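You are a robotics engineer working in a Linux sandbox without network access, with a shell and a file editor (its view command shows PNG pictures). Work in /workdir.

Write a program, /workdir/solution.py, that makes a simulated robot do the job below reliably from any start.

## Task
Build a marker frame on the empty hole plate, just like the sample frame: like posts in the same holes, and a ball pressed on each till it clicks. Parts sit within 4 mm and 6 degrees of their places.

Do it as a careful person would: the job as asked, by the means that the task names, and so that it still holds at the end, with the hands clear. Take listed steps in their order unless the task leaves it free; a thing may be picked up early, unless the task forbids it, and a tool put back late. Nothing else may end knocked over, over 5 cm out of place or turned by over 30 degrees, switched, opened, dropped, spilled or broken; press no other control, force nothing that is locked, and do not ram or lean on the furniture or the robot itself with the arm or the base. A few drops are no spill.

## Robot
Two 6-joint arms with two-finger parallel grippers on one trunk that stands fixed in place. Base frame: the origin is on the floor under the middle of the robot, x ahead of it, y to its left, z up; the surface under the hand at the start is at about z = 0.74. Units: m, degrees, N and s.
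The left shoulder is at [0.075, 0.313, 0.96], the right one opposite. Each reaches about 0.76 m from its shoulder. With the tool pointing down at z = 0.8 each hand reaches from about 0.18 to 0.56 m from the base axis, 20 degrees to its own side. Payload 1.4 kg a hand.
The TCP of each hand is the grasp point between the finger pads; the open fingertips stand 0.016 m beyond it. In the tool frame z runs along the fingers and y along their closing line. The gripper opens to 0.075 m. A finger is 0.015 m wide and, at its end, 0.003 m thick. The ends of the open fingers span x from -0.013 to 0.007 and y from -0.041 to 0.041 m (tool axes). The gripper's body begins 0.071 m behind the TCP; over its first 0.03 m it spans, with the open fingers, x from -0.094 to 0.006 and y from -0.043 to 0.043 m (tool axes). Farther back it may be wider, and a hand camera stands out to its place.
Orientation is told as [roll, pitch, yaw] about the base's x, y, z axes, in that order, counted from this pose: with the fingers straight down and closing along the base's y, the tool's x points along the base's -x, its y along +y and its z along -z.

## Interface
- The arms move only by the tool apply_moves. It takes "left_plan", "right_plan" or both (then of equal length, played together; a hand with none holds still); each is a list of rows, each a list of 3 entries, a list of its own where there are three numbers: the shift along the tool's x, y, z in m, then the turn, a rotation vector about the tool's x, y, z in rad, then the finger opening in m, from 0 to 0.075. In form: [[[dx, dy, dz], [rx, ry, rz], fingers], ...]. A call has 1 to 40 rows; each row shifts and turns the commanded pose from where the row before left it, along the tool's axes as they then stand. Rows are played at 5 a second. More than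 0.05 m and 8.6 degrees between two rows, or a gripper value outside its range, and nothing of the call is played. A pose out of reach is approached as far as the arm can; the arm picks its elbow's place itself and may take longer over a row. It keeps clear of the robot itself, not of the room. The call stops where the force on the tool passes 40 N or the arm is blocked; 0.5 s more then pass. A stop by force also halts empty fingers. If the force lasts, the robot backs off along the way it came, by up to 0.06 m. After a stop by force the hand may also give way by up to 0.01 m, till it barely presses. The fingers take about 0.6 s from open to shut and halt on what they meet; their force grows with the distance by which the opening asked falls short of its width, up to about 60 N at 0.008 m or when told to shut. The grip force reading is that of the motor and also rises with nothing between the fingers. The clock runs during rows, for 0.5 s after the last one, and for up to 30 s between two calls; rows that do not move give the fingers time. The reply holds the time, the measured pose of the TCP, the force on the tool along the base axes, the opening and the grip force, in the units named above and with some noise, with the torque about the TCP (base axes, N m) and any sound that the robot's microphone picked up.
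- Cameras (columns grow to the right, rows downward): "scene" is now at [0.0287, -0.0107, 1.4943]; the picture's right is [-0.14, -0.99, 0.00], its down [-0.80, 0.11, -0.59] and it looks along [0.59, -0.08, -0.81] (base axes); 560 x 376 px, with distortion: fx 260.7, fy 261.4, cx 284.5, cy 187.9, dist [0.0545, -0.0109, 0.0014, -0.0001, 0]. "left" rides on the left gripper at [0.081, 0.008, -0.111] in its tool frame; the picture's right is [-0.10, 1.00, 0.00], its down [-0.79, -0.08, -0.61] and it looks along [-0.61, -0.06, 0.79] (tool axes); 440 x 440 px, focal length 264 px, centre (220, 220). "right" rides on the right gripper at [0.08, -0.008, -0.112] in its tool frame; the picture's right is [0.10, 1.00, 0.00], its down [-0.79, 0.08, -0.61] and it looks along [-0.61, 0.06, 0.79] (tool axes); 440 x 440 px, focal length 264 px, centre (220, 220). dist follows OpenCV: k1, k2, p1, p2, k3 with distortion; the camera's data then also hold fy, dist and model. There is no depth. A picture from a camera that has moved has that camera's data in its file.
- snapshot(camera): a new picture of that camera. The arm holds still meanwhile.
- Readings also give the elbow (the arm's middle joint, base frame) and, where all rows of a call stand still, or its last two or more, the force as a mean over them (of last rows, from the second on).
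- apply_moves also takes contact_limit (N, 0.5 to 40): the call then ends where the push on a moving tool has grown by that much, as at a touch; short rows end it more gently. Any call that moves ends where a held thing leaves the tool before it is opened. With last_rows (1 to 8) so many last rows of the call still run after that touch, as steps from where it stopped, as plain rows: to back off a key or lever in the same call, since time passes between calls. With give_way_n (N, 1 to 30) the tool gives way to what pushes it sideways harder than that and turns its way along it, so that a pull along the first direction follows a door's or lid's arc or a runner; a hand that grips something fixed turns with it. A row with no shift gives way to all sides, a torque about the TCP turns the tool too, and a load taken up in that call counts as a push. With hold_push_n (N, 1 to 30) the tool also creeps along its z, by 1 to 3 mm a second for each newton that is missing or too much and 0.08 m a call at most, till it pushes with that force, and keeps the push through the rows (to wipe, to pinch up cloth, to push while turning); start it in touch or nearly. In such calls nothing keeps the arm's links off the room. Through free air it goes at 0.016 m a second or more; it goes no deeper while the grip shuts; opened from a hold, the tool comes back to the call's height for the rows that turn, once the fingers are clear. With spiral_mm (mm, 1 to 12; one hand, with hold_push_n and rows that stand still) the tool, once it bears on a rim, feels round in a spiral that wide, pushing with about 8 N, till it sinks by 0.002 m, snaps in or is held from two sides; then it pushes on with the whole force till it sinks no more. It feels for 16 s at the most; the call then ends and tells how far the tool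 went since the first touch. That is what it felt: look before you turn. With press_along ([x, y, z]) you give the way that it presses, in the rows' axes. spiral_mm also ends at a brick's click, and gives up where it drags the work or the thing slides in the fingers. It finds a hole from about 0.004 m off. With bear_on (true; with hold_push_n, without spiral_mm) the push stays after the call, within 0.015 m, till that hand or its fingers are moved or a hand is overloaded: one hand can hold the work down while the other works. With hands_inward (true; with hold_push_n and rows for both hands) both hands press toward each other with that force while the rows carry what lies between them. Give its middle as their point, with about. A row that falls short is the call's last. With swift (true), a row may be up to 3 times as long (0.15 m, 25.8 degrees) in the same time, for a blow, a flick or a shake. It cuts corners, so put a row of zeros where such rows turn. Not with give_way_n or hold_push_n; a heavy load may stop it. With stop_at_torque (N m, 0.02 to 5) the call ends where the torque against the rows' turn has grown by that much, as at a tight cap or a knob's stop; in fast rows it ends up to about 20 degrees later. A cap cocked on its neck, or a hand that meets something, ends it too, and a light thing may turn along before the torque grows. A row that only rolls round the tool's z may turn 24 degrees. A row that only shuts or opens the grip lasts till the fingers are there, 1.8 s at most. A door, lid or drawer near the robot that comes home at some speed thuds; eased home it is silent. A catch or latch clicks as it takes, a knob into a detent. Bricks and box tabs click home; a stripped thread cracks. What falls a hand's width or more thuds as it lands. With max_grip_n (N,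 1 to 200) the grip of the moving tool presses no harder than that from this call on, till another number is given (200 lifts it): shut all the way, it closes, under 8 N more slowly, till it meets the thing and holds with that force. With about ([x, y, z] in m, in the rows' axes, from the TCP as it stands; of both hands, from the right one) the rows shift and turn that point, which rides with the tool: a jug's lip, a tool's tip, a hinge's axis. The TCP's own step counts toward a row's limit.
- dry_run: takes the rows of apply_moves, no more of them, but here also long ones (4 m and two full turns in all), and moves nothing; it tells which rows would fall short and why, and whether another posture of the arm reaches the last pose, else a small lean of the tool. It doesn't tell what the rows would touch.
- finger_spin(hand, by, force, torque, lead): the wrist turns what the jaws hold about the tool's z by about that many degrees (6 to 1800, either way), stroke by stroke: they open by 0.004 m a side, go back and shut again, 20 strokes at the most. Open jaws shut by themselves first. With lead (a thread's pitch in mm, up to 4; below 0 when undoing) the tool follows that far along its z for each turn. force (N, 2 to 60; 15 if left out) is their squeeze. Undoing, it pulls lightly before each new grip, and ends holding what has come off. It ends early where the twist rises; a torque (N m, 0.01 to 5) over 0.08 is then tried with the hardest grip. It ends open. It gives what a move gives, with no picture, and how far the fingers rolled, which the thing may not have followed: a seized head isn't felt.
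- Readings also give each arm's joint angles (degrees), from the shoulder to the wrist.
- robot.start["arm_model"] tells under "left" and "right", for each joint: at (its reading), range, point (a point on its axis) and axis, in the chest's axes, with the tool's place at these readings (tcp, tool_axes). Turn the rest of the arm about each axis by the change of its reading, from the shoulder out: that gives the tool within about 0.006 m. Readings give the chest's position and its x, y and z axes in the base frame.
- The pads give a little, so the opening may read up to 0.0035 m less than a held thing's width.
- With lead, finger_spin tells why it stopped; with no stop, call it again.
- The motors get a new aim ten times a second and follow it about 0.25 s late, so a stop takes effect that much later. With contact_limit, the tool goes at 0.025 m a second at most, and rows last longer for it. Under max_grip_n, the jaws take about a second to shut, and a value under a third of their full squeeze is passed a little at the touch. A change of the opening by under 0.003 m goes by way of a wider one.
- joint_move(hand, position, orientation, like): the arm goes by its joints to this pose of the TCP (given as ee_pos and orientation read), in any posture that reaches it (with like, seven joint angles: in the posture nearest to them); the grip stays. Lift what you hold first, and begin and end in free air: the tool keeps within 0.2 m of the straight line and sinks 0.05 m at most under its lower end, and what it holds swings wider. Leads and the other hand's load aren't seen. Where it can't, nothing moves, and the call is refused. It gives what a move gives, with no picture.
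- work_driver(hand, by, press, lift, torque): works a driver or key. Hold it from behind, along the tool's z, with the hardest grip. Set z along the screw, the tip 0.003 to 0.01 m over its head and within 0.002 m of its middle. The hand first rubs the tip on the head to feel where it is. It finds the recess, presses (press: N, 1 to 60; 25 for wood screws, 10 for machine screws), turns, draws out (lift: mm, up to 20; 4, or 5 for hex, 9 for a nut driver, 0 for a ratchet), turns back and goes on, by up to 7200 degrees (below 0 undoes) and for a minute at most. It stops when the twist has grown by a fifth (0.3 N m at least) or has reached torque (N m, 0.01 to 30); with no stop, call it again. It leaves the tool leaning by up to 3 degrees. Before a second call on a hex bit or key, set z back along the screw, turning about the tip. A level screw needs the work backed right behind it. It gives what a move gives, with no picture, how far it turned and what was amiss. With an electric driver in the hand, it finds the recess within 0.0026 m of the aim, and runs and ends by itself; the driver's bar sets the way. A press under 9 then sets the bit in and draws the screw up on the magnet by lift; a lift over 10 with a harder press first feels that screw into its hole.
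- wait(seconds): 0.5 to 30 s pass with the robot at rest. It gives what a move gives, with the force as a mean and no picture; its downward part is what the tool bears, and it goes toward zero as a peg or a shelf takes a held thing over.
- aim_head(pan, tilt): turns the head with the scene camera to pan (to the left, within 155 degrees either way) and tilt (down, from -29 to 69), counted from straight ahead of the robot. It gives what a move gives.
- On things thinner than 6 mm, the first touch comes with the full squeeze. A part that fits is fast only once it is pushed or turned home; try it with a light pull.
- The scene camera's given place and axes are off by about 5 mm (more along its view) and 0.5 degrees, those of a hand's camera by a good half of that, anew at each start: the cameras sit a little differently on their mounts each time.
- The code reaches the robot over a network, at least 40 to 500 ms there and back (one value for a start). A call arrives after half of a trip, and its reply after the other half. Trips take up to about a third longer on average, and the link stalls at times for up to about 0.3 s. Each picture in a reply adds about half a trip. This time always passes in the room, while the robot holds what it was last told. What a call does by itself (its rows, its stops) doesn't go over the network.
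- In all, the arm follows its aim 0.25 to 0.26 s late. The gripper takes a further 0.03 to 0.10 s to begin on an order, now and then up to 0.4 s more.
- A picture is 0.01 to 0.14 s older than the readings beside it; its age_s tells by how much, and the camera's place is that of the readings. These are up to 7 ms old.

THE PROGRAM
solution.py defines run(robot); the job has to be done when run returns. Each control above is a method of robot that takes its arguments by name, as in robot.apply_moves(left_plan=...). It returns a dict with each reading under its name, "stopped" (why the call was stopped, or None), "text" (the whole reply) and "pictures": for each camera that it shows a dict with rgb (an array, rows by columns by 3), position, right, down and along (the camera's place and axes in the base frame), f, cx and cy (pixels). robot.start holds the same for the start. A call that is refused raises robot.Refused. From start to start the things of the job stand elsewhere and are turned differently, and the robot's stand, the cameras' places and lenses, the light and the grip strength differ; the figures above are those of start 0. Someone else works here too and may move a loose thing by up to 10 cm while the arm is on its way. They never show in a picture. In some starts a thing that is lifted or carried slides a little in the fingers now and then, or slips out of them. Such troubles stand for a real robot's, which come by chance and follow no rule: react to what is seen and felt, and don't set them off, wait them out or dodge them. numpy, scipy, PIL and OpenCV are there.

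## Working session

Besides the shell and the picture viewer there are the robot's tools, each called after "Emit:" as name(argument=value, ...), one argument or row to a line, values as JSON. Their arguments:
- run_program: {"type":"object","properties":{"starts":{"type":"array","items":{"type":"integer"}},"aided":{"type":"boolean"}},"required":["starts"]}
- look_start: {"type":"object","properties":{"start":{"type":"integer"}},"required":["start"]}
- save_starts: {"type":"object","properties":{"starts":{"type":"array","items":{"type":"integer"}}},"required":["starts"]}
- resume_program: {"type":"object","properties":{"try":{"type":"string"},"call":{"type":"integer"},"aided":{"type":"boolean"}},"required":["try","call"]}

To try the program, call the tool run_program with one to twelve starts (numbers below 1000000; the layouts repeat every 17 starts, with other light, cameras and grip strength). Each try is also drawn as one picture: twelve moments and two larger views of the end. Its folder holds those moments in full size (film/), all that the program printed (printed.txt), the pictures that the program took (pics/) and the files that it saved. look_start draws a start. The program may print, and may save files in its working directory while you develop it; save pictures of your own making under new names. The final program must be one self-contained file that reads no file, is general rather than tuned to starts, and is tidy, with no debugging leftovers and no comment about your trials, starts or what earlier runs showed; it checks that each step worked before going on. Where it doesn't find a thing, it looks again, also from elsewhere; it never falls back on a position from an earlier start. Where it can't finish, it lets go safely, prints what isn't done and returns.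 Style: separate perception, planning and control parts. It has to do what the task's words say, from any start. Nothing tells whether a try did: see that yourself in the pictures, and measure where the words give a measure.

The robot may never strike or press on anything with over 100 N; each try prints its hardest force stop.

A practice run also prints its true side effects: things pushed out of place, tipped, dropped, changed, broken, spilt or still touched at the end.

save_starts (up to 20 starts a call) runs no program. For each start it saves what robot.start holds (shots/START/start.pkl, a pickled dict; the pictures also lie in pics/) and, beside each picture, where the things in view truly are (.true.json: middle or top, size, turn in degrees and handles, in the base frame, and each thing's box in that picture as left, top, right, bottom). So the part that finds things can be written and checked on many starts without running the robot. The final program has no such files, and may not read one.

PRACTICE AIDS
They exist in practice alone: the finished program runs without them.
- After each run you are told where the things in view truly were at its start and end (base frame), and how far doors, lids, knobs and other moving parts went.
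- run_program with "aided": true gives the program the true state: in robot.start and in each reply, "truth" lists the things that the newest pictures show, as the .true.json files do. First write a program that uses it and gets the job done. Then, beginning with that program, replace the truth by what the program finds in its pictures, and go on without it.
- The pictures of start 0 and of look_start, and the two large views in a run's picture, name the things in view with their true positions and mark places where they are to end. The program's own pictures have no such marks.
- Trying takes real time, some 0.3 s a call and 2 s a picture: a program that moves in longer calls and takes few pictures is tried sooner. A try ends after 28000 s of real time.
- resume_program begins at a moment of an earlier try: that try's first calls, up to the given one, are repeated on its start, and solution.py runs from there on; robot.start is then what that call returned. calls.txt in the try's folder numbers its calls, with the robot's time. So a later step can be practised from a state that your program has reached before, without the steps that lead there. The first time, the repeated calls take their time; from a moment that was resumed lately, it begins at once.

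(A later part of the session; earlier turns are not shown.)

```bash
cd /workdir; ls; wc src/*.py; cat src/p0_head.py
```

```text
dev
pics
runs
shots
solution.py
src
start0
   256   1122   8383 src/p0_head.py
   143    791   6081 src/p1_kin.py
   815   4978  40246 src/p2_see.py
   350   2026  15640 src/p3_plan.py
   185   1106   8725 src/p3b_choice.py
   237   1410  12012 src/p4_ctrl.py
   612   2945  27886 src/p5_job.py
  2598  14378 118973 total
"""Build a marker frame on the empty hole plate, like the sample frame.

The head camera tells roughly where things are.  The hand cameras measure them
exactly; the white rings of the plate also show how far each hand truly is
from where its motors say.  Every part is then picked, measured in the fingers,
lined up over its hole or stud and pressed home, and the result is looked at.

Sections: geometry, things, kinematics, perception, planning, control, the job.
Lengths are in metres and angles in radians.
"""
from dataclasses import dataclass, field, replace
from functools import cached_property, lru_cache, partial

import cv2
import numpy as np
from scipy.optimize import least_squares, linear_sum_assignment
from scipy.spatial.transform import Rotation

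# =============================================================================
# Geometry
# =============================================================================

MM = 0.001
DEG = np.pi / 180
UP = np.array([0.0, 0.0, 1.0])
X, Y, Z = range(3)


def score_of(scored):
    return scored[0]


def norm(v):
    return np.linalg.norm(v, axis=-1)


def unit(v):
    return v / np.maximum(norm(v), 1e-12)[..., None]


def dot(a, b):
    return np.sum(a * b, axis=-1)


def ramp(value, low, high):
    """0 at low, 1 at high, level beyond them."""
    return np.clip((value - low) / (high - low), 0, 1)


def angle_between(a, b):
    return np.arccos(np.clip(dot(unit(a), unit(b)), -1, 1))


def heading(angle):
    """Level unit vectors at these angles from the x axis."""
    angle = np.asarray(angle, float)
    return np.stack([np.cos(angle), np.sin(angle), np.zeros_like(angle)], -1)


def turn(vector):
    return Rotation.from_rotvec(vector).as_matrix()


def turn_vector(matrix):
    return Rotation.from_matrix(matrix).as_rotvec()


def turn_about(axis, angle):
    """Rotation matrices about one coordinate axis, for any array of angles."""
    angle = np.asarray(angle, float)
    j, k = (axis + 1) % 3, (axis + 2) % 3
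    matrix = np.zeros(angle.shape + (3, 3))
    matrix[..., axis, axis] = 1
    matrix[..., j, j] = matrix[..., k, k] = np.cos(angle)
    matrix[..., k, j] = np.sin(angle)
    matrix[..., j, k] = -np.sin(angle)
    return matrix


def turn_between(a, b):
    """The smallest rotation that takes direction a to direction b."""
    return turn(unit(np.cross(a, b)) * angle_between(a, b))


def across(axis):
    """Two unit vectors at right angles to the axis and to each other."""
    one = unit(np.cross([0.0, 1.0, 0.0] if abs(axis[Y]) < 0.9 else UP, axis))
    return one, np.cross(axis, one)


def grid_of(*ranges):
    """All combinations of the given values, one to a row."""
    return np.stack(np.meshgrid(*ranges, indexing="ij"), -1).reshape(-1, len(ranges))


def spread(reach, step):
    count = int(round(reach / step))
    return np.arange(-count, count + 1) * step


@dataclass(frozen=True)
class Pose:
    """A rigid placement, or an array of them."""
    rot: np.ndarray
    pos: np.ndarray

    def __matmul__(self, other):
        return Pose(self.rot @ other.rot, self.place(other.pos))

    def __getitem__(self, index):
        return Pose(self.rot[index], self.pos[index])

    def place(self, points):
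        return self.pos + np.einsum("...ij,...j->...i", self.rot, points)

    def place_all(self, points):
        """Every point under every pose."""
        return self.pos[..., None, :] + points @ np.swapaxes(self.rot, -1, -2)

    def inverse(self):
        back = np.swapaxes(self.rot, -1, -2)
        return Pose(back, -np.einsum("...ij,...j->...i", back, self.pos))

    def shifted(self, shift):
        pos = self.pos + shift
        return Pose(np.broadcast_to(self.rot, pos.shape + (3,)), pos)

    def turned(self, rot, about):
        return Pose(rot @ self.rot, about + rot @ (self.pos - about))

    @property
    def yaw(self):
        return np.arctan2(self.rot[..., Y, X], self.rot[..., X, X])


def level_pose(x, y, z, yaw):
    return Pose(turn_about(Z, yaw), np.stack(np.broadcast_arrays(x, y, z), -1).astype(float))


# =============================================================================
# Things
# =============================================================================

TABLE_Z = 0.74
PLATE_Z = TABLE_Z + 20 * MM
WORK_AREA = np.array([[0.21, -0.53], [0.93, 0.53]])

# The plate's frame lies on its top, amid the holes, x along the lettered side.
HOLE_PITCH = 50 * MM
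HOLES = np.array([[i - 1.5, j - 1, 0] for j in range(3) for i in range(4)]) * HOLE_PITCH
HOLE_NAMES = [letter + digit for digit in "123" for letter in "ABCD"]
RING_RADIUS = 7.28 * MM
PLATE_MIDDLE = np.array([-5, -4, 0]) * MM
PLATE_HALF = np.array([101, 76]) * MM
CORNER_MARK = np.array([-96.5, -72, 0]) * MM
HOLDER_HALF = np.array([64, 47]) * MM
HOLDER_NESTS = grid_of([-42, 0, 42], [-25, 25], [0]) * MM
PEG_HOLDER_Z, HOLE_HOLDER_Z = TABLE_Z + 12 * MM, TABLE_Z + 20 * MM

STUD_LENGTH, STUD_RADIUS = 9 * MM, 2.5 * MM
SOCKET_RADIUS = 7 * MM


@dataclass(frozen=True)
class Kind:
    """A sort of part.  Its origin is a post's shoulder or a ball's middle."""
    name: str
    colour: str
    radius: float
    body: float      # length of the coloured body above the origin
    below: float     # from the origin down to the foot's or socket's end
    stroke: float    # how far it travels from first entering to being home

    @property
    def above(self):
        return self.body + STUD_LENGTH if self.body else self.radius


BALL = Kind("ball", "pale", 12 * MM, 0.0, 20 * MM, STUD_LENGTH)
POSTS = tuple(Kind(name + " post", colour, 6.5 * MM, body * MM, 15 * MM, 15 * MM)
              for name, colour, body in
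              (("short", "red", 26), ("medium", "yellow", 44), ("long", "blue", 62)))

# The ways in which a ball may rest: on its socket, on sphere and socket, or on the sphere alone.
LYING_BALL_TILT = 73 * DEG
BALL_TILTS = np.r_[0, np.repeat([LYING_BALL_TILT, *np.array([90, 105, 120, 135, 150, 170]) * DEG], 60)]
BALL_AXES = (heading(np.arange(len(BALL_TILTS)) * 6 * DEG) * np.sin(BALL_TILTS)[:, None]
             + UP * np.cos(BALL_TILTS)[:, None])


@dataclass(frozen=True, eq=False)
class Part:
    kind: Kind
    origin: np.ndarray
    axis: np.ndarray = field(default_factory=UP.copy)
    votes: np.ndarray = 0.0    # of a ball: what the looks so far say for each of BALL_AXES

    def at(self, height):
        return self.origin + height * self.axis

    def moved(self, pose):
        return Part(self.kind, pose.place(self.origin), pose.rot @ self.axis)

    @property
    def middle(self):
        return self.at(self.kind.body / 2)

    @property
    def tip(self):
        """The end that goes first into the hole or onto the stud."""
        return self.at(-self.kind.below)

    @property
    def tilt(self):
        return angle_between(self.axis, UP)

    @property
    def upright(self):
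        return self.tilt < 20 * DEG


def seated(kind, plate, hole, post_kind=None):
    """A part as it sits when home: a post in the hole, or a ball on that post."""
    height = post_kind.body + BALL.below if kind is BALL else 0.0
    return Part(kind, HOLES[hole] + height * UP).moved(plate)


def covers(pose, half, points, margin=0.0):
    """Whether points lie over the rectangle of this half size about the pose."""
    local = pose.inverse().place(points)
    return np.all(np.abs(local[..., :2]) < half + margin, axis=-1)


def plate_middle(plate):
    return Pose(plate.rot, plate.place(PLATE_MIDDLE))


# The fingers in the tool frame: wedges with one edge along z.
FINGER_TIP = np.array([4.5, 1.5, 16.0]) * MM   # y counts from the inner face
FINGER_NEAR_X = 7 * MM
FINGER_Z = np.array([-70, -48, -6, 8, 16]) * MM
FINGER_FAR_X = np.array([-76, -54, -17, -7, 1]) * MM
FINGER_THICKNESS = np.array([24, 22.5, 6.5, 4, 3]) * MM
FULL_OPENING = 75 * MM


def inside_hand(points, opening, margin):
    """Whether points of the tool frame lie in the fingers or the gripper's body."""
    x, y, z = points[..., X], np.abs(points[..., Y]) - opening / 2, points[..., Z]
    finger = ((z < FINGER_Z[-1] + margin) & (y > -margin)
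              & (y < np.interp(z, FINGER_Z, FINGER_THICKNESS) + margin)
              & (x > np.interp(z, FINGER_Z, FINGER_FAR_X) - margin))
    body = (z < -58 * MM) & (np.abs(points[..., Y]) < max(opening / 2 + 28 * MM, 48 * MM))
    return (finger | body) & (x < FINGER_NEAR_X + margin) & (x > -0.1)
```

```bash
cd /workdir; cat src/p2_see.py
```

```text
# =============================================================================
# Perception: pictures
# =============================================================================

TABLE_COLOUR = np.array([0.85, 1.0, 0.86])   # under white light, green set to 1


def table_colour(rgb):
    """The table's colour in a picture: that of its greenest large area."""
    smooth = cv2.blur(rgb.astype(np.float32), (5, 5))
    r, g, b = np.moveaxis(smooth, -1, 0)
    greenness = g / (r + b + 1) * (g > 60)
    return np.median(smooth[np.abs(greenness - np.percentile(greenness, 92)) < 0.015], axis=0)


def camera_pose(picture):
    axes = np.stack([picture["right"], picture["down"], picture["along"]], 1)
    return Pose(Rotation.from_matrix(axes).as_matrix(), np.array(picture["position"], float))


def sample(image, pixels, outside=0.0):
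    """Interpolated values of an image at any array of (column, row) places."""
    flat = np.nan_to_num(pixels.reshape(-1, 2), nan=-9).astype(np.float32)
    width = 1024
    padded = np.zeros((-(-max(len(flat), 1) // width) * width, 2), np.float32)
    padded[:len(flat)] = flat
    values = cv2.remap(image, padded.reshape(-1, width, 2), None, cv2.INTER_LINEAR,
                       borderMode=cv2.BORDER_CONSTANT, borderValue=(outside,) * 3)
    return values.reshape(len(padded), -1)[:len(flat)].reshape(pixels.shape[:-1] + image.shape[2:])


class View:
    """A white-balanced picture with its camera, and the hand if that is in it."""

    def __init__(self, picture, camera, table, tool=None, opening=None):
        self.camera, self.tool, self.opening = camera, tool, opening
        self.focal = np.array([picture["f"], picture.get("fy", picture["f"])])
        self.centre = np.array([picture["cx"], picture["cy"]]) - 0.5
        self.distortion = np.array(picture.get("dist", np.zeros(5)), float)
        self.rgb = (picture["rgb"] * (TABLE_COLOUR / table)).astype(np.float32)
        self.size = np.array(self.rgb.shape[1::-1])

    @property
    def eye(self):
        return self.camera.pos

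    def project(self, points):
        local = (points - self.eye) @ self.camera.rot
        flat = local[..., :2] / np.maximum(local[..., 2:], 1e-3)
        if self.distortion.any():
            k1, k2, p1, p2, k3 = self.distortion
            x, y = flat[..., 0], flat[..., 1]
            r2 = np.minimum(x * x + y * y, 4.0)
            radial = 1 + r2 * (k1 + r2 * (k2 + r2 * k3))
            flat = np.stack([x * radial + 2 * p1 * x * y + p2 * (r2 + 2 * x * x),
                             y * radial + 2 * p2 * x * y + p1 * (r2 + 2 * y * y)], -1)
        return flat * self.focal + self.centre

    def rays(self, pixels):
        flat = ((pixels - self.centre) / self.focal).reshape(-1, 1, 2)
        flat = cv2.undistortPoints(flat, np.eye(3), self.distortion).reshape(pixels.shape)
        return unit(np.concatenate([flat, np.ones_like(flat[..., :1])], -1)) @ self.camera.rot.T

    def at_height(self, points, z):
        """Where the lines of sight through these points come to height z."""
        rays = points - self.eye
        return self.eye + rays * ((z - self.eye[Z]) / np.minimum(rays[..., Z], -1e-4))[..., None]

    def shows(self, points, margin=1.5 * MM):
        """Whether points are in the picture and not behind the hand."""
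        pixels = self.project(points)
        shown = np.all((pixels > 3) & (pixels < self.size - 4), axis=-1)
        if self.tool is not None:
            to_tool = self.tool.inverse()
            eye = to_tool.place(self.eye)
            rays = to_tool.place(points) - eye
            depths = np.minimum(np.arange(0.06, 0.175, 0.0025), norm(rays)[..., None])
            along = eye + unit(rays)[..., None, :] * depths[..., None]
            shown &= ~inside_hand(along, self.opening, margin).any(-1)
        return shown

    @cached_property
    def likeness(self):
        """For each colour that matters, how much every pixel looks like it (0 to 1)."""
        r, g, b = np.moveaxis(self.rgb, -1, 0)
        light = (r + g + b) / 3
        hue = (g - b) / np.maximum(r - b, 0.05)
        scale = np.maximum(light, 0.3)
        warmth, greenness = (r - b) / scale, (g - (r + b) / 2) / scale
        maps = {
            "red": ramp((r - g) / scale, 0.05, 0.4) * ramp(hue, 0.55, 0.35) * ramp(r, 1.15, 0.95),
            "orange": ramp(r - b, 0.4, 0.8) * ramp(hue, 0.2, 0.3) * ramp(hue, 0.65, 0.55),
            "yellow": ramp(warmth, 0.35, 0.65) * ramp(hue, 0.48, 0.6) * ramp(light, 0.12, 0.25),
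            "blue": ramp(-warmth, 0.12, 0.5),
            "beige": ramp(warmth, 0.07, 0.13) * ramp(greenness, 0.1, 0.06) * ramp(light, 0.7, 0.95),
            "pale": ramp(greenness, 0.125, 0.06) * ramp(np.abs(warmth), 0.15, 0.08)
            * ramp(light, 0.45, 0.65),
            "green": ramp(greenness, 0.07, 0.12) * ramp(np.abs(warmth), 0.3, 0.15)
            * ramp(light, 0.3, 0.45),
            "dark": ramp(self.rgb.max(-1), 0.6, 0.35),
        }
        return {name: image.astype(np.float32) for name, image in maps.items()}

    @cached_property
    def contrast(self):
        """Linear colour mixes, in which an edge of that colour keeps its exact place."""
        r, g, b = np.moveaxis(self.rgb, -1, 0)
        light = (r + g + b) / 3
        return {"red": r - g, "yellow": (r + g) / 2 - b, "blue": b - r, "dark": -light,
                "white": self.rgb.min(-1),
                "any": np.stack([light, r + b - 2 * g, 1.2 * (r - b)], -1)}


class Chart:
    """A picture redrawn on a level plane, as if seen from straight above."""

    def __init__(self, view, low, high, cell, z):
        self.low, self.cell = np.array(low[:2]), cell
        xs, ys = np.meshgrid(np.arange(low[X], high[X], cell), np.arange(low[Y], high[Y], cell))
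        self.points = np.stack([xs, ys, np.full_like(xs, z)], -1)
        self.pixels = view.project(self.points)
        step = 1 if view.tool is None else 4
        shown = view.shows(self.points[::step, ::step], 3 * MM).astype(np.float32)
        self.shown = cv2.resize(shown, xs.shape[::-1], interpolation=cv2.INTER_LINEAR)

    def draw(self, image):
        return sample(image, self.pixels)

    def read(self, drawing, points):
        return sample(drawing, (points[..., :2] - self.low) / self.cell)

    def offsets(self, reach):
        """The (x, y) places of the cells of a square filter."""
        steps = spread(reach, self.cell)
        return np.stack(np.meshgrid(steps, steps), -1)


def contrast_filter(inside, outside):
    return (inside / inside.sum() - outside / outside.sum()).astype(np.float32)


# =============================================================================
# Perception: plates, holders and clutter
# =============================================================================

def find_rectangles(chart, drawing, half, count, least):
    """Level poses (yaw up to a half turn) of the best matching rectangles."""
    offsets = chart.offsets(norm(half) + 12 * MM)
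    yaws = np.arange(0, 180, 3) * DEG
    scores = []
    for yaw in yaws:
        beyond = np.max(np.abs(offsets @ turn_about(Z, yaw)[:2, :2]) - half, axis=-1)
        kernel = contrast_filter((beyond < 0) & (beyond > -20 * MM), (beyond > 0) & (beyond < 10 * MM))
        scores.append(cv2.filter2D(drawing, -1, kernel))
    best, yaw_index = np.max(scores, axis=0), np.argmax(scores, axis=0)
    found = []
    while len(found) < count and best.max() > least:
        cell = np.unravel_index(best.argmax(), best.shape)
        found.append(level_pose(*chart.points[cell], yaws[yaw_index[cell]]))
        best[norm(chart.points - chart.points[cell]) < 1.8 * half.min()] = 0
    return found


def ring_response(view, chart):
    distance = norm(chart.offsets(13 * MM))
    kernel = contrast_filter(np.abs(distance - RING_RADIUS) < 1.3 * MM,
                             (distance < 4 * MM) | (np.abs(distance - 11.5 * MM) < 1.3 * MM))
    return cv2.filter2D(chart.draw(view.contrast["white"]), -1, kernel) * chart.shown


def search_plate(view, guess, reach, swing):
    """The level pose near the guess that best explains rings, outline and corner mark.

    Returns it with its score and, for each hole, the nearest ring and its strength.
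    """
    span = reach + 0.15
    chart = Chart(view, guess.pos - span, guess.pos + span, 1.5 * MM, PLATE_Z)
    rings = ring_response(view, chart)
    rings = np.clip(rings / max(np.percentile(rings, 99.95), 0.05), 0, 1).astype(np.float32)
    soft_rings = cv2.GaussianBlur(cv2.dilate(rings, np.ones((5, 5))), (0, 0), 1.5)
    mark = cv2.GaussianBlur(chart.draw(view.likeness["orange"]), (0, 0), 3)
    mark /= max(mark.max(), 0.2)
    dark = (chart.draw(view.likeness["dark"]) - 0.5) * chart.shown

    steps = grid_of(spread(reach, 3 * MM), spread(reach, 3 * MM), spread(swing, 1.5 * DEG))
    poses = level_pose(guess.pos[X] + steps[:, 0], guess.pos[Y] + steps[:, 1], PLATE_Z,
                       guess.yaw + steps[:, 2])
    border = np.array([[x, y, 0] for x in (-1, -0.5, 0, 0.5, 1) for y in (-1, -0.33, 0.33, 1)
                       if 1 in (abs(x), abs(y))])
    inner = PLATE_MIDDLE + border * [*(PLATE_HALF - 6 * MM), 0]
    scores = (chart.read(soft_rings, poses.place_all(HOLES)).sum(-1)
              + 4 * chart.read(mark, poses.place(CORNER_MARK))
              + 8 * chart.read(dark, poses.place_all(inner)).mean(-1))
    pose = poses[scores.argmax()]

    around = np.pad(grid_of(*[spread(7 * MM, 0.5 * MM)] * 2), ((0, 0), (0, 1)))
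    places = pose.place(HOLES)[:, None] + around
    strength = chart.read(rings, places)
    return pose, scores.max(), places[np.arange(len(HOLES)), strength.argmax(1)], strength.max(1)


def nudged(pose, change):
    return Pose(turn(change[3:]) @ pose.rot, pose.pos + change[:3])


@dataclass(frozen=True)
class PlateSight:
    """A plate as one picture shows it, with the covariance of (shift, turn)."""
    pose: Pose
    covariance: np.ndarray
    rings: int


def table_share(view, plate):
    """How much of a plate's top shows the table instead, as it does if the plate is a hole off."""
    points = plate_middle(plate).place(grid_of(*np.linspace(7 * MM - PLATE_HALF, PLATE_HALF - 7 * MM, 15).T, [0]))
    return np.mean(sample(view.likeness["green"], view.project(points)) * view.shows(points))


def track_plate(view, guess, least_rings):
    """Fit the plate's full pose to its white rings, from a guess a few mm off."""
    doubt = np.repeat([6 * MM, 1 * DEG], 3)
    spokes = np.tile(heading(np.arange(20) * 18 * DEG), (len(HOLES), 1))
    hole_of = np.repeat(np.arange(len(HOLES)), 20)
    on_ring = HOLES[hole_of] + spokes * RING_RADIUS
    shown = view.shows(guess.place(on_ring), 2.5 * MM)
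    change = np.zeros(6)
    for reach in (4.5 * MM, 3.2 * MM, 2.6 * MM):
        pose = nudged(guess, change * doubt)
        steps = np.linspace(-reach, reach, 25)
        profile = sample(view.contrast["white"], view.project(
            pose.place(on_ring[:, None] + spokes[:, None] * steps[:, None])))
        floor = np.maximum(profile[:, :3].min(1), profile[:, -3:].min(1))
        height = profile.max(1) - floor
        good = shown & (floor < 0.65) & (height > 0.2)
        if good.sum() < 20:
            return None
        weight = np.clip(profile - (floor + 0.4 * height)[:, None], 0, None)[good]
        ridge = on_ring[good] + spokes[good] * (weight @ steps / weight.sum(1))[:, None]
        seen = view.project(pose.place(ridge))
        tangent = view.project(pose.place(ridge + np.cross(UP, spokes[good]) * 1e-4)) - seen
        normal = unit(tangent[:, ::-1] * [1, -1])

        def misfit(values):
            pixels = view.project(nudged(guess, values * doubt).place(on_ring[good]))
            return np.concatenate([dot(pixels - seen, normal) / 0.25, values])

        fit = least_squares(misfit, change, loss="soft_l1")
        change = fit.x
    agreeing = np.bincount(hole_of[good][np.abs(fit.fun[:-6]) < 2], minlength=len(HOLES))
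    rings = int(np.sum(agreeing >= 8))
    pose = nudged(guess, change * doubt)
    if rings < least_rings or agreeing.sum() < 0.7 * good.sum() or table_share(view, pose) > 0.04:
        return None
    return PlateSight(pose, np.linalg.inv(fit.jac.T @ fit.jac) * np.outer(doubt, doubt), rings)


def locate_plate(view, guess, least_rings, reach):
    """The plate's pose in a hand camera's picture, when the guess may be off by reach."""
    pose, score, rings, strength = search_plate(view, guess, reach, 9 * DEG)
    clear = strength > 0.35
    if clear.sum() < 4 or score < 5:
        return None
    doubt = np.repeat([15 * MM, 4 * DEG], 3)
    seen = view.project(rings[clear])

    def misfit(values):
        pixels = view.project(nudged(pose, values * doubt).place(HOLES[clear]))
        return np.concatenate([(pixels - seen).ravel() / 0.7, values])

    change = least_squares(misfit, np.zeros(6), loss="soft_l1").x
    first = track_plate(view, nudged(pose, change * doubt), least_rings)
    if first is None:
        return None
    a_hole_off = first.pose.place(heading(np.arange(4) * 90 * DEG) * HOLE_PITCH)
    sights = [first] + [track_plate(view, Pose(first.pose.rot, pos), first.rings + 1) for pos in a_hole_off]
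    return max(filter(None, sights), key=lambda sight: sight.rings)


def find_plates(view):
    """Rough poses of the hole plates in the head camera's picture, the clearest first."""
    chart = Chart(view, *WORK_AREA, 4 * MM, (TABLE_Z + PLATE_Z) / 2)
    found = []
    for middle in find_rectangles(chart, chart.draw(view.likeness["dark"]), PLATE_HALF, 4, 0.35):
        tries = []
        for yaw in (middle.yaw, middle.yaw + np.pi):
            pos = middle.pos - turn_about(Z, yaw) @ PLATE_MIDDLE
            tries.append(search_plate(view, level_pose(*pos, yaw), 21 * MM, 6 * DEG)[:2])
        found.append(max(tries, key=lambda result: result[1]))
    return [pose for pose, score in sorted(found, key=lambda result: -result[1]) if score > 7][:2]


def find_table(view):
    """The middle and half size of the table's top."""
    chart = Chart(view, WORK_AREA[0] - 0.15, WORK_AREA[1] + 0.15, 4 * MM, TABLE_Z)
    green = (chart.draw(view.likeness["green"]) > 0.5).astype(np.uint8)
    labels = cv2.connectedComponents(cv2.morphologyEx(green, cv2.MORPH_OPEN, np.ones((5, 5))))[1]
    areas = np.bincount(labels.ravel(), minlength=2)
    top = chart.points[(labels > 0) & (areas[labels] > areas[1:].max() / 20)]
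    low, high = np.percentile(top, [0.1, 99.9], axis=0)
    return level_pose(*(low + high) / 2, 0), (high - low)[:2] / 2


def find_holders(view):
    """The poses of the holders' tops.  The one with dark holes is the thicker."""
    chart = Chart(view, *WORK_AREA, 3 * MM, PEG_HOLDER_Z)
    poses = find_rectangles(chart, chart.draw(view.likeness["beige"]), HOLDER_HALF, 2, 0.45)
    nests = HOLDER_NESTS[:, None] + grid_of(*[spread(8 * MM, 2 * MM)] * 2, [0])
    lights = [sample(view.contrast["white"], view.project(pose.place(nests))) for pose in poses]
    shades = [np.median(light.min(1)) / np.median(light) for light in lights]
< truncated lines 311-523 >
...:5] * lean) @ frame[:2]))

    values = np.zeros(6)
    if start is not None:
        values[:3] = frame @ (start.origin - guess.origin) / shift
        values[3:5] = frame[:2] @ start.axis / max(dot(start.axis, guess.axis), 0.3) / lean
    for reach in reaches:
        part = placed(values)
        seen, normals, usable, found = [], [], [], []
        for contrast, points, tangents, inner in outline(view.eye, part, viewpoint):
            pixels = view.project(points)
            normal = unit((view.project(points + 1e-4 * tangents) - pixels)[:, ::-1] * [1, -1])
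            normal *= np.sign(dot(normal, pixels - view.project(inner)))[:, None]
            offset, there = find_edges(view, contrast, pixels, normal, reach)
            seen.append(pixels + normal * offset[:, None])
            normals.append(normal)
            found.append(there)
            shown = view.shows(points, 1.2 * MM) & clear_of_itself(view.eye, part, contrast, points)
            usable.append(shown & (there | (contrast != "dark")))
        seen, normals, usable, found = map(np.concatenate, (seen, normals, usable, found))
        good = usable & found
        if good.sum() < 6:
            return guess, 0.0

        def gaps(trial):
            points = np.vstack([piece[1] for piece in outline(view.eye, placed(trial), viewpoint)])
            fringe = 0.15 * trial[5] - GLOW if guess.kind is BALL else COLOUR_FRINGE + 0.3 * trial[5]
            return dot(view.project(points[good]) - seen[good], normals[good]) - fringe

        def misfit(trial):
            gap = gaps(trial)
            softened = gap / (1 + (gap / (0.35 * reach)) ** 2) ** 0.4
            return np.concatenate([softened / (0.2 * np.sqrt(good.sum() / 8)), trial])

        values = least_squares(misfit, values, diff_step=None, method="lm").x
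    return placed(values), np.sum(np.abs(gaps(values)) < 0.7) / usable.sum()


def measure_resting(view, part):
    """Refine a part that stands or lies at a known height; also tells how well it fits."""
    if part.upright:
        fitted, agreement = fit_part(view, part, Doubt((4 * MM, 4 * MM, 3 * MM), (0.1 * DEG, 0.1 * DEG)))
    else:
        fitted, agreement = fit_part(view, part, Doubt((3 * MM, 4 * MM, 4 * MM), (0.1 * DEG, 8 * DEG)),
                                     unit(np.cross(UP, part.axis)))
    return replace(part, origin=view.at_height(fitted.origin, part.origin[Z]), axis=fitted.axis), agreement


def pinpoint(far_eye, far_point, near_eye, near_point):
    """The point on the near line of sight that best suits the far one and the height given."""
    far_ray, near_ray = unit(far_point - far_eye), unit(near_point - near_eye)
    slopes = np.r_[np.cross(far_ray, near_ray) / (0.7 * MM), near_ray[Z] / (0.9 * MM)]
    misses = np.r_[np.cross(far_ray, far_point - near_point) / (0.7 * MM), 0]
    return near_point + near_ray * (slopes @ misses) / (slopes @ slopes)


def socket_votes(view, middle, plates):
    """For each of BALL_AXES, how well the black round a ball suits a socket that points so."""
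    ray = unit(middle - view.eye)
    plane = np.array(across(ray))
    offsets = grid_of(*[spread(23 * MM, 1 * MM)] * 2)
    points = middle + offsets @ plane
    known = view.shows(points)
    on_ball = norm(offsets) < BALL.radius
    for plate in plates:
        for z in (TABLE_Z, PLATE_Z):
            known &= on_ball | ~covers(plate_middle(plate), PLATE_HALF, view.at_height(points, z), 3 * MM)
    r, g, b = sample(view.rgb, view.project(points)).T
    light = (r + g + b) / 3
    black = (ramp(light / max(np.percentile(light[on_ball], 80), 0.05), 0.47, 0.18)
             * ramp((g - (r + b) / 2) / np.maximum(light, 0.25), 0.21, 0.1))

    pointing = -BALL_AXES @ plane.T
    sine, cosine = norm(pointing)[:, None], (BALL_AXES @ ray)[:, None]
    along = unit(pointing) @ offsets.T
    aside = (unit(pointing)[:, ::-1] * [1, -1]) @ offsets.T
    bulge = np.abs(cosine) * np.sqrt(np.maximum(SOCKET_RADIUS ** 2 - aside ** 2, 0))
    socket = ((np.abs(aside) < SOCKET_RADIUS) & (along > 10 * MM * sine - bulge)
              & (along < BALL.below * sine + bulge) & (~on_ball | (cosine > 0)))
    return socket @ ((black - 0.33) * known) + 9 * (BALL_TILTS <= LYING_BALL_TILT)


def stud_end_first(view, post):
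    """Turn a lying post's axis so that it runs from the broad foot to the thin stud."""
    def stub_width(end, outward):
        sideways = unit(np.cross(outward, end - view.eye))
        along, aside = np.meshgrid(np.linspace(7, 14, 8) * MM, spread(9 * MM, 0.5 * MM))
        points = end + along[..., None] * outward + aside[..., None] * sideways
        colours = sample(view.contrast["any"], view.project(points))
        ground = np.linspace(colours[:3].mean(0), colours[-3:].mean(0), len(colours))
        return np.mean(np.minimum(norm(colours - ground), 0.15) * (np.abs(aside) < 4.5 * MM))

    top = post.at(post.kind.body)
    if stub_width(post.origin, -post.axis) >= stub_width(top, post.axis):
        return post
    return Part(post.kind, top, -post.axis)


def settle_ball(view, ball, votes, support, plates):
    """Tell from a ball's size and socket, and from earlier votes, what it rests on and how."""
    middle = fit_part(view, ball, Doubt((15 * MM,) * 3, (0.1 * DEG,) * 2))[0].origin
    floors = np.array([support(point) for point in middle + 12 * MM * heading(np.arange(8) * 45 * DEG)])
    standing, lying = (min(floors + lift - middle[Z], key=abs) for lift in (BALL.below, BALL.radius))
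    odds = min((lying / (3.5 * MM)) ** 2, 4) - min((standing / (3.5 * MM)) ** 2, 4)
    votes = votes + socket_votes(view, middle, plates) + 2.5 * odds * (BALL_TILTS == 0)
    miss = lying if votes.argmax() else standing
    height = middle[Z] + miss * (miss > -5 * MM)
    note(None, "settle", middle[Z] / MM, odds, miss / MM, "margin", votes[0] - votes[1:].max())  # dbg
    return Part(BALL, view.at_height(middle, height), BALL_AXES[votes.argmax()], votes)


def study_part(view, guess, support, known, plates):
    """Find a part near a guess in a hand camera's picture, and how it stands or lies."""
    kind = guess.kind
    likeness = likeness_without(view, kind, known)
    floor = (lambda _: guess.origin[Z] - BALL.below) if kind is BALL else support
    seed = spot_part(view, kind, guess.middle, 22 * MM, 1.5 * MM, floor, likeness)[0][1].middle
    options = [(0.0, None)]
    for score, part in spot_part(view, kind, seed, 5 * MM, 0.6 * MM, floor, likeness):
        if score > 0.45:
            if kind is BALL:
                unmoved = norm(part.origin - guess.origin) < 13 * MM
                part = settle_ball(view, part, unmoved * guess.votes, support, plates)
            elif not part.upright:
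                part = stud_end_first(view, part)
            part, agreement = measure_resting(view, part)
            note(None, "study", score, agreement, part)  # dbg
            if agreement > 0.35:
                options.append((score + 2 * agreement, part))
    return max(options, key=score_of)[1]


def refit_held(view, guess):
    """The held part as the picture shows it, also if it has slid; None if it is not there."""
    sideways = view.tool.rot[:, Y]
    part, agreement = fit_part(view, guess, Doubt((3 * MM, 1 * MM, 3 * MM), (1 * DEG, 0.5 * DEG)), sideways)
    if agreement < 0.5:
        slide = unit(np.cross(sideways, guess.origin - view.eye))
        starts = [replace(guess, origin=guess.origin + way * slide) for way in spread(9 * MM, 3 * MM)]
        part, agreement = max((fit_part(view, guess, Doubt((6 * MM, 1 * MM, 6 * MM), (4 * DEG, 0.5 * DEG)),
                                        sideways, start) for start in starts), key=lambda fit: fit[1])
        note(None, "WIDE REFIT", agreement, (part.origin - guess.origin) / MM, angle_between(part.axis, guess.axis) / DEG)  # dbg
    note(None, "refit", agreement)  # dbg
    return part if agreement > 0.4 else None


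def find_post(view, guess, reach):
    """A post in its hole, which may lean a little; None if it does not show there."""
    post, agreement = fit_part(view, guess, Doubt((reach, reach, 0.05 * MM), (1.5 * DEG, 1.5 * DEG)))
    note(None, "post", agreement, (post.at(post.kind.body) - guess.at(post.kind.body)) / MM)  # dbg
    return post if agreement > 0.25 else None


def colour_cover(view, part):
    """The share of a post's body or a ball that shows its colour; NaN if it is hidden."""
    ray = unit(part.middle - view.eye)
    sideways = unit(np.cross(part.axis, ray)) * part.kind.radius
    lengthwise = np.cross(ray, sideways) if part.kind is BALL else part.axis * part.kind.body / 2
    pattern = grid_of(np.linspace(-0.7, 0.7, 7), [-0.4, 0, 0.4])
    points = part.middle + pattern @ np.array([lengthwise, sideways])
    shown = view.shows(points)
    if shown.mean() < 0.6:
        return np.nan
    return sample(view.likeness[part.kind.colour], view.project(points[shown])).mean()


def read_pattern(view, plate):
    """The kind of post in each hole of a finished frame."""
    pattern = {}
    for hole in range(len(HOLES)):
        scores = [colour_cover(view, seated(kind, plate, hole))
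                  * colour_cover(view, seated(BALL, plate, hole, kind)) for kind in POSTS]
        if np.nan_to_num(scores).max() > 0.12:
            pattern[hole] = POSTS[np.nanargmax(scores)]
    return pattern


def find_loose_parts(view, support, known, plates, clutter):
    """The posts and balls that stand or lie about on the table, other than those known."""
    ground = view.likeness["green"] + view.likeness["beige"]
    ring = heading(np.arange(16) * 22.5 * DEG) * 24 * MM
    marks = np.array([plate.place(CORNER_MARK) for plate in plates])
    parts = []
    for kind in (*POSTS, BALL):
        for score, part in spot_parts(view, kind, support, known):
            behind = view.at_height(part.middle, TABLE_Z)
            on_plate = any(covers(plate_middle(plate), PLATE_HALF, point)
                           for plate in plates for point in (behind, part.middle))
            if (score > (0.55 if kind is BALL else 0.45)
                    and (on_plate or sample(ground, view.project(part.middle + ring)).mean() > 0.3)
                    and norm(marks - view.at_height(part.middle, PLATE_Z)).min() > 13 * MM
                    and not any(covers(pose, half, behind, 4 * MM) for pose, half in clutter)):
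                parts.append(part)
    return parts


def find_fingertip(view, sign):
    """The pixel of one fingertip in front of the plain table, or None."""
    tip = FINGER_TIP * [1, sign, 1] + [0, sign * view.opening / 2, 0]
    expected, root = view.project(view.tool.place(np.array([tip, tip + np.array([-5.5, 3 * sign, -20]) * MM])))
    forth = unit(expected - root)
    aside = forth[::-1] * [-1, 1]
    along, side = np.arange(-32, 24, 0.25), np.arange(-22, 22, 0.25)
    patch = sample(view.rgb, expected + along[:, None, None] * forth + side[:, None] * aside)[..., 1]
    finger, table = np.percentile(patch, 3), np.median(patch[-40:])
    labels = cv2.connectedComponents((patch < (finger + table) / 2).astype(np.uint8))[1]
    if table < 0.6 or not labels[0].any():
        return None
    rows, columns = np.nonzero(labels == np.bincount(labels[0][labels[0] > 0]).argmax())
    end = rows > rows.max() - 12
    if not 140 < end.sum() < 330 or rows.max() > len(along) - 16:
        return None
    return (expected + forth * (along[0] + 0.25 * (rows[end].mean() + 5))
            + aside * (side[0] + 0.25 * columns[end].mean()))


def camera_shift(view):
    """How far a hand's camera sits from its given place (tool frame), by the fingertips."""
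    pixels = [find_fingertip(view, sign) for sign in (-1, 1)]
    if any(pixel is None for pixel in pixels):
        return None
    rays = view.rays(np.array(pixels)) @ view.tool.rot
    span = np.array([0, view.opening + 2 * FINGER_TIP[Y], 0])
    depths = np.linalg.lstsq(np.stack([-rays[0], rays[1]], 1), span, rcond=None)[0]
    tips = rays * depths[:, None]
    shift = FINGER_TIP * [1, 0, 1] - tips.mean(0) - view.tool.inverse().place(view.eye)
    return shift if norm(tips[1] - tips[0] - span) < 1 * MM and norm(shift) < 14 * MM else None


# =============================================================================
# Perception: the arms' true poses
# =============================================================================

class Calibration:
    """A Kalman filter over both arms' errors and the plate's place, fed by plate sights."""
    SIGHT_NOISE = np.diag(np.repeat([0.6 * MM, 0.12 * DEG], 3) ** 2)

    def __init__(self):
        size = len(ArmModel.SPREAD)
        self.slots = {side: slice(i * size, (i + 1) * size) for i, side in enumerate(SIDES.values())}
        self.state = np.concatenate([ArmModel.typical(side).values for side in self.slots] + [np.zeros(3)])
        self.covariance = np.diag(np.concatenate([ArmModel.SPREAD] * 2 + [np.ones(3)]) ** 2)
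        self.models = {}
        self._publish()

    def _publish(self):
        self.models = {side: ArmModel(side, self.state[slot].copy()) for side, slot in self.slots.items()}

    @staticmethod
    def _plate_of(state):
        return level_pose(state[-3], state[-2], PLATE_Z, state[-1])

    @property
    def plate(self):
        return self._plate_of(self.state)

    def place_plate(self, pose, shift=10 * MM, swing=1.5 * DEG):
        """Start afresh from a rough pose of the plate."""
        self.state[-3:] = pose.pos[X], pose.pos[Y], pose.yaw
        self.covariance[-3:, :] = self.covariance[:, -3:] = 0
        self.loosen_plate(shift, swing)

    def loosen_plate(self, shift, swing):
        self.covariance[-3:, -3:] += np.diag([shift, shift, swing]) ** 2

    def learn(self, side, q, tool, sight):
        """Take in a sight of the plate, made with joints q while the tool was thought at tool."""
        plate_in_tool = tool.inverse() @ sight.pose

        def misfit(state):
            seen = ArmModel(side, state[self.slots[side]]).pose(q) @ plate_in_tool
            plate = self._plate_of(state)
            return np.concatenate([seen.pos - plate.pos, turn_vector(seen.rot @ plate.rot.T)])

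        def slopes(state):
            here = misfit(state)
            return here, np.array([misfit(state + step) - here for step in 1e-6 * np.eye(len(state))]).T / 1e-6

        noise = sight.covariance + self.SIGHT_NOISE
        error, slope = slopes(self.state)
        if error @ np.linalg.solve(slope @ self.covariance @ slope.T + noise, error) > 30:
            self.loosen_plate(100 * MM, 20 * DEG)
        state = self.state
        for _ in range(2):
            gain = self.covariance @ slope.T @ np.linalg.inv(slope @ self.covariance @ slope.T + noise)
            state = self.state - gain @ (error + slope @ (self.state - state))
            error, slope = slopes(state)
        keep = np.eye(len(state)) - gain @ slope
        self.covariance = keep @ self.covariance @ keep.T + gain @ noise @ gain.T
        self.state = state
        self._publish()
```

```bash
cd /workdir; sed -n 305,530p src/p2_see.py
```

```text
    """The poses of the holders' tops.  The one with dark holes is the thicker."""
    chart = Chart(view, *WORK_AREA, 3 * MM, PEG_HOLDER_Z)
    poses = find_rectangles(chart, chart.draw(view.likeness["beige"]), HOLDER_HALF, 2, 0.45)
    nests = HOLDER_NESTS[:, None] + grid_of(*[spread(8 * MM, 2 * MM)] * 2, [0])
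    lights = [sample(view.contrast["white"], view.project(pose.place(nests))) for pose in poses]
    shades = [np.median(light.min(1)) / np.median(light) for light in lights]
    limit = np.mean(shades) if len(shades) == 2 else 0.62
    return [Pose(pose.rot, view.at_height(pose.pos, HOLE_HOLDER_Z if shade < limit else PEG_HOLDER_Z))
            for pose, shade in zip(poses, shades)]


def find_bulky_things(view):
    """Large coloured patches, as (pose of the highest that their top may be, half size)."""
    chart = Chart(view, WORK_AREA[0], WORK_AREA[1] + [0.3, 0.4], 3 * MM, TABLE_Z)
    found = []
    for colour in ("red", "yellow", "blue"):
        mask = (chart.draw(view.likeness[colour]) > 0.2).astype(np.uint8)
        mask = cv2.morphologyEx(mask, cv2.MORPH_CLOSE, np.ones((5, 5)))
        mask = cv2.morphologyEx(mask, cv2.MORPH_OPEN, np.ones((9, 9)))
        for contour in cv2.findContours(mask, cv2.RETR_EXTERNAL, cv2.CHAIN_APPROX_SIMPLE)[0]:
            middle, size, angle = cv2.minAreaRect(contour)
            half = np.array(size) * chart.cell / 2
            if half.prod() > (20 * MM) ** 2:
                height = np.clip(3 * half.min() - 70 * MM, 5 * MM, 0.4)
                place = chart.low + np.array(middle) * chart.cell
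                found.append((level_pose(*place, TABLE_Z + height, angle * DEG), half))
    return found


# =============================================================================
# Perception: posts, balls and fingertips
# =============================================================================

BEVEL = 0.4 * MM        # how much its rounded rims shorten a post's outline
COLOUR_FRINGE = 0.7     # pixels by which colour fades out inside an outline
GLOW = 0.1              # pixels by which a pale ball looks larger than it is


def silhouette_scores(view, kind, middles, axes, likeness):
    """For many placements of a part: its colour within the outline, less that round it."""
    rays = unit(middles - view.eye)
    slant = dot(axes, rays)[:, None]
    lengthwise = unit(axes - rays * slant + 1e-6)
    crosswise = np.cross(rays, lengthwise) * kind.radius
    if kind is BALL:
        half_length = kind.radius
        circle = heading(np.arange(10) * 36 * DEG)[:, :2]
        inside, outside = np.vstack([0.3 * circle[::2], 0.75 * circle]), 1.35 * circle
    else:
        half_length = kind.body / 2 * np.sqrt(1 - slant ** 2) + kind.radius * np.abs(slant)
        inside = grid_of(np.linspace(-0.8, 0.8, 6), [-0.55, 0, 0.55])
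        outside = np.vstack([grid_of([-0.5, 0, 0.5], [-1.6, 1.6]), grid_of([-1.25, 1.25], [-0.4, 0.4])])

    def mean_at(pattern):
        points = (middles[:, None] + (lengthwise * half_length)[:, None] * pattern[:, :1]
                  + crosswise[:, None] * pattern[:, 1:])
        return sample(likeness, view.project(points)).mean(1)

    return mean_at(inside) - 0.6 * mean_at(outside)


def spot_part(view, kind, seed, reach, step, support, likeness):
    """How a part best stands, and a post best lies, near the line of sight through seed.

    Returns (score, part) for each, the better first.
    """
    floor = support(view.at_height(seed, PLATE_Z + kind.body / 2))
    shifts = np.pad(grid_of(*[spread(reach, step)] * 2), ((0, 0), (0, 1)))

    def best(axis, z, bonus=0.0):
        middles = view.at_height(seed, z) + shifts
        scores = silhouette_scores(view, kind, middles, np.broadcast_to(axis, middles.shape), likeness)
        return scores.max() + bonus, Part(kind, middles[scores.argmax()] - axis * kind.body / 2, axis)

    if kind is BALL:
        return [best(UP, floor + BALL.below)]
    standing = best(UP, max(floor, TABLE_Z + kind.below) + kind.body / 2, 0.1)
    lying = max((best(axis, floor + kind.radius) for axis in heading(np.arange(0, 180, 12) * DEG)), key=score_of)
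    return sorted([standing, lying], key=score_of, reverse=True)


def paint_out(view, likeness, part, grow):
    """Remove a part's outline from a colour map, so that it is not found again."""
    ends = view.project(np.array([part.origin, part.at(part.kind.body)]))
    depth = dot(part.middle - view.eye, view.camera.rot[:, Z])
    width = 2 * part.kind.radius * view.focal[0] / max(depth, 0.05) + 2 * grow
    start, end = (tuple(int(v) for v in np.clip(np.round(16 * p), -1e5, 1e5)) for p in ends)
    cv2.line(likeness, start, end, 0.0, int(np.ceil(width)), cv2.LINE_8, 4)


def likeness_without(view, kind, known):
    likeness = view.likeness[kind.colour].copy()
    for part in known:
        if part.kind is kind:
            paint_out(view, likeness, part, 1.5)
    return likeness


def spot_parts(view, kind, support, known):
    """All that looks like a part of this kind, with scores, other than those known."""
    likeness = likeness_without(view, kind, known)
    chart = Chart(view, *WORK_AREA, 2 * MM, PLATE_Z + kind.body / 2)
    blur = 0.6 * kind.radius / chart.cell
    untried = chart.shown.copy()
    found = []
    for _ in range(40):
        drawing = chart.draw(likeness)
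        blobs = (cv2.GaussianBlur(drawing, (0, 0), blur)
                 - cv2.GaussianBlur(drawing, (0, 0), 3 * blur)) * untried
        if blobs.max() < 0.17:
            break
        seed = chart.points[np.unravel_index(blobs.argmax(), blobs.shape)]
        score, part = spot_part(view, kind, seed, 8 * MM + kind.body / 2, 1.5 * MM, support, likeness)[0]
        untried[norm(chart.points - seed) < 2 * kind.radius] = 0
        if score > 0.45:
            found.append((score, part))
            paint_out(view, likeness, part, 1.5)
    return found


def arc(centre, radius, toward, sideways, angles):
    """Points and tangents of a circle, the angles counted from the direction toward."""
    cos, sin = np.cos(angles)[:, None], np.sin(angles)[:, None]
    return centre + radius * (cos * toward + sin * sideways), cos * sideways - sin * toward


def cylinder_outline(eye, part, low, high, radius):
    """The two sides of a cylinder on the part's axis, and a maker of arcs round it."""
    offset = eye - part.origin
    level = offset - dot(offset, part.axis) * part.axis
    toward = unit(level + 1e-9)
    sideways = np.cross(part.axis, toward)
    edge = np.arccos(min(radius / norm(level), 0.9))
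    heights = np.linspace(low + 2 * MM, high - 2 * MM, 4 + int((high - low) / (8 * MM)))
    feet = arc(part.origin, radius, toward, sideways, np.array([-edge, edge]))[0]
    points = (feet[:, None] + heights[:, None] * part.axis).reshape(-1, 3)

    def rim(height, far, angles, rim_radius=radius):
        return arc(part.at(height), rim_radius, -toward if far else toward, sideways,
                   np.array(angles) * DEG)

    return (points, np.broadcast_to(part.axis, points.shape)), rim


def outline(eye, part, viewpoint):
    """The edges of a part as (contrast, points, tangents, a point on their bright side).

    Which edges there are follows from viewpoint, the eye's height along the part's axis.
    """
    kind = part.kind
    whole, flanks = np.linspace(-65, 65, 11), [-70, -56, -42, 42, 56, 70]
    if kind is BALL:
        ray = part.origin - eye
        shrink = kind.radius / norm(ray)
        limb = arc(part.origin - unit(ray) * kind.radius * shrink,
                   kind.radius * np.sqrt(1 - shrink ** 2), *across(unit(ray)),
                   np.arange(40) * 9 * DEG)
        neck = -np.sqrt(kind.radius ** 2 - SOCKET_RADIUS ** 2)
        sides, rim = cylinder_outline(eye, part, -kind.below, neck, SOCKET_RADIUS)
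        inner = part.at((neck - kind.below) / 2)
        return [("any", *limb, part.origin), ("dark", *sides, inner),
                ("dark", *rim(-kind.below, viewpoint < -kind.below, whole), inner),
                ("dark", *rim(neck, False, whole[2:-2]), part.at(-2 * kind.below))]
    sides, rim = cylinder_outline(eye, part, 0, kind.body, kind.radius)
    over, under = viewpoint > kind.body, viewpoint < 0
    pieces = [(*sides, part.middle),
              (*rim(BEVEL, under, flanks if under else whole), part.middle),
              (*rim(kind.body - BEVEL, over, flanks if over else whole), part.middle)]
    return [(kind.colour, *piece) for piece in pieces]


def clear_of_itself(eye, part, contrast, points):
    """Whether points of a ball's outline are not hidden by its own sphere or socket."""
    if part.kind is not BALL:
        return np.ones(len(points), bool)
    offsets = points - part.origin
    if contrast == "any":
        return angle_between(offsets, -part.axis) > 44 * DEG
    rays = unit(points - eye)
    behind = dot(offsets, rays)
    return (behind < -1 * MM) | (norm(offsets - rays * behind[:, None]) > BALL.radius + 1.2 * MM)


def find_edges(view, contrast, pixels, normals, reach):
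    """Along each normal: how far off the strongest fitting edge lies, and if there is one."""
    steps = spread(reach + 1.5, 0.25)
    profile = sample(view.contrast[contrast], pixels[:, None] + normals[:, None] * steps[:, None])
    fall = profile[:, :-4] - profile[:, 4:]
    energy = norm(fall) if contrast == "any" else np.maximum(fall, 0)
    steps = steps[2:-2]
    peak = np.argmax(energy * np.exp(-0.5 * (steps / (reach + 0.5)) ** 2) * (np.abs(steps) <= reach), 1)
    strength = energy[np.arange(len(peak)), peak]
    weight = (np.clip(energy - 0.5 * strength[:, None], 0, None) + 1e-9) \
        * (np.abs(steps - steps[peak][:, None]) <= 1.5)
    found = strength > (0.07 if contrast == "dark" else 0.035)
    if contrast == "dark":
        within = pixels + normals * (steps[peak][:, None] - 2)
        found &= sample(view.likeness["dark"], within) > 0.6
    return weight @ steps / weight.sum(1), found


@dataclass(frozen=True)
class Doubt:
    """How far a guess may be off: across, sideways and along its axis, and in two leans."""
    shift: tuple
    lean: tuple


def fit_part(view, guess, doubt, sideways=None, start=None, reaches=(4, 2.5, 1.5)):
    """Fit a part's outline to the picture.  Returns it and the share of edges that agree."""
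    sideways = across(guess.axis)[0] if sideways is None else sideways
    forth = unit(np.cross(sideways, guess.axis))
    frame = np.array([forth, np.cross(guess.axis, forth), guess.axis])
    shift, lean = np.array(doubt.shift), np.array(doubt.lean)
    viewpoint = dot(view.eye - guess.origin, guess.axis)

    def placed(values):
        return Part(guess.kind, guess.origin + (values[:3] * shift) @ frame,
                    unit(guess.axis + (values[3:5] * lean) @ frame[:2]))

    values = np.zeros(6)
    if start is not None:
        values[:3] = frame @ (start.origin - guess.origin) / shift
        values[3:5] = frame[:2] @ start.axis / max(dot(start.axis, guess.axis), 0.3) / lean
    for reach in reaches:
        part = placed(values)
```

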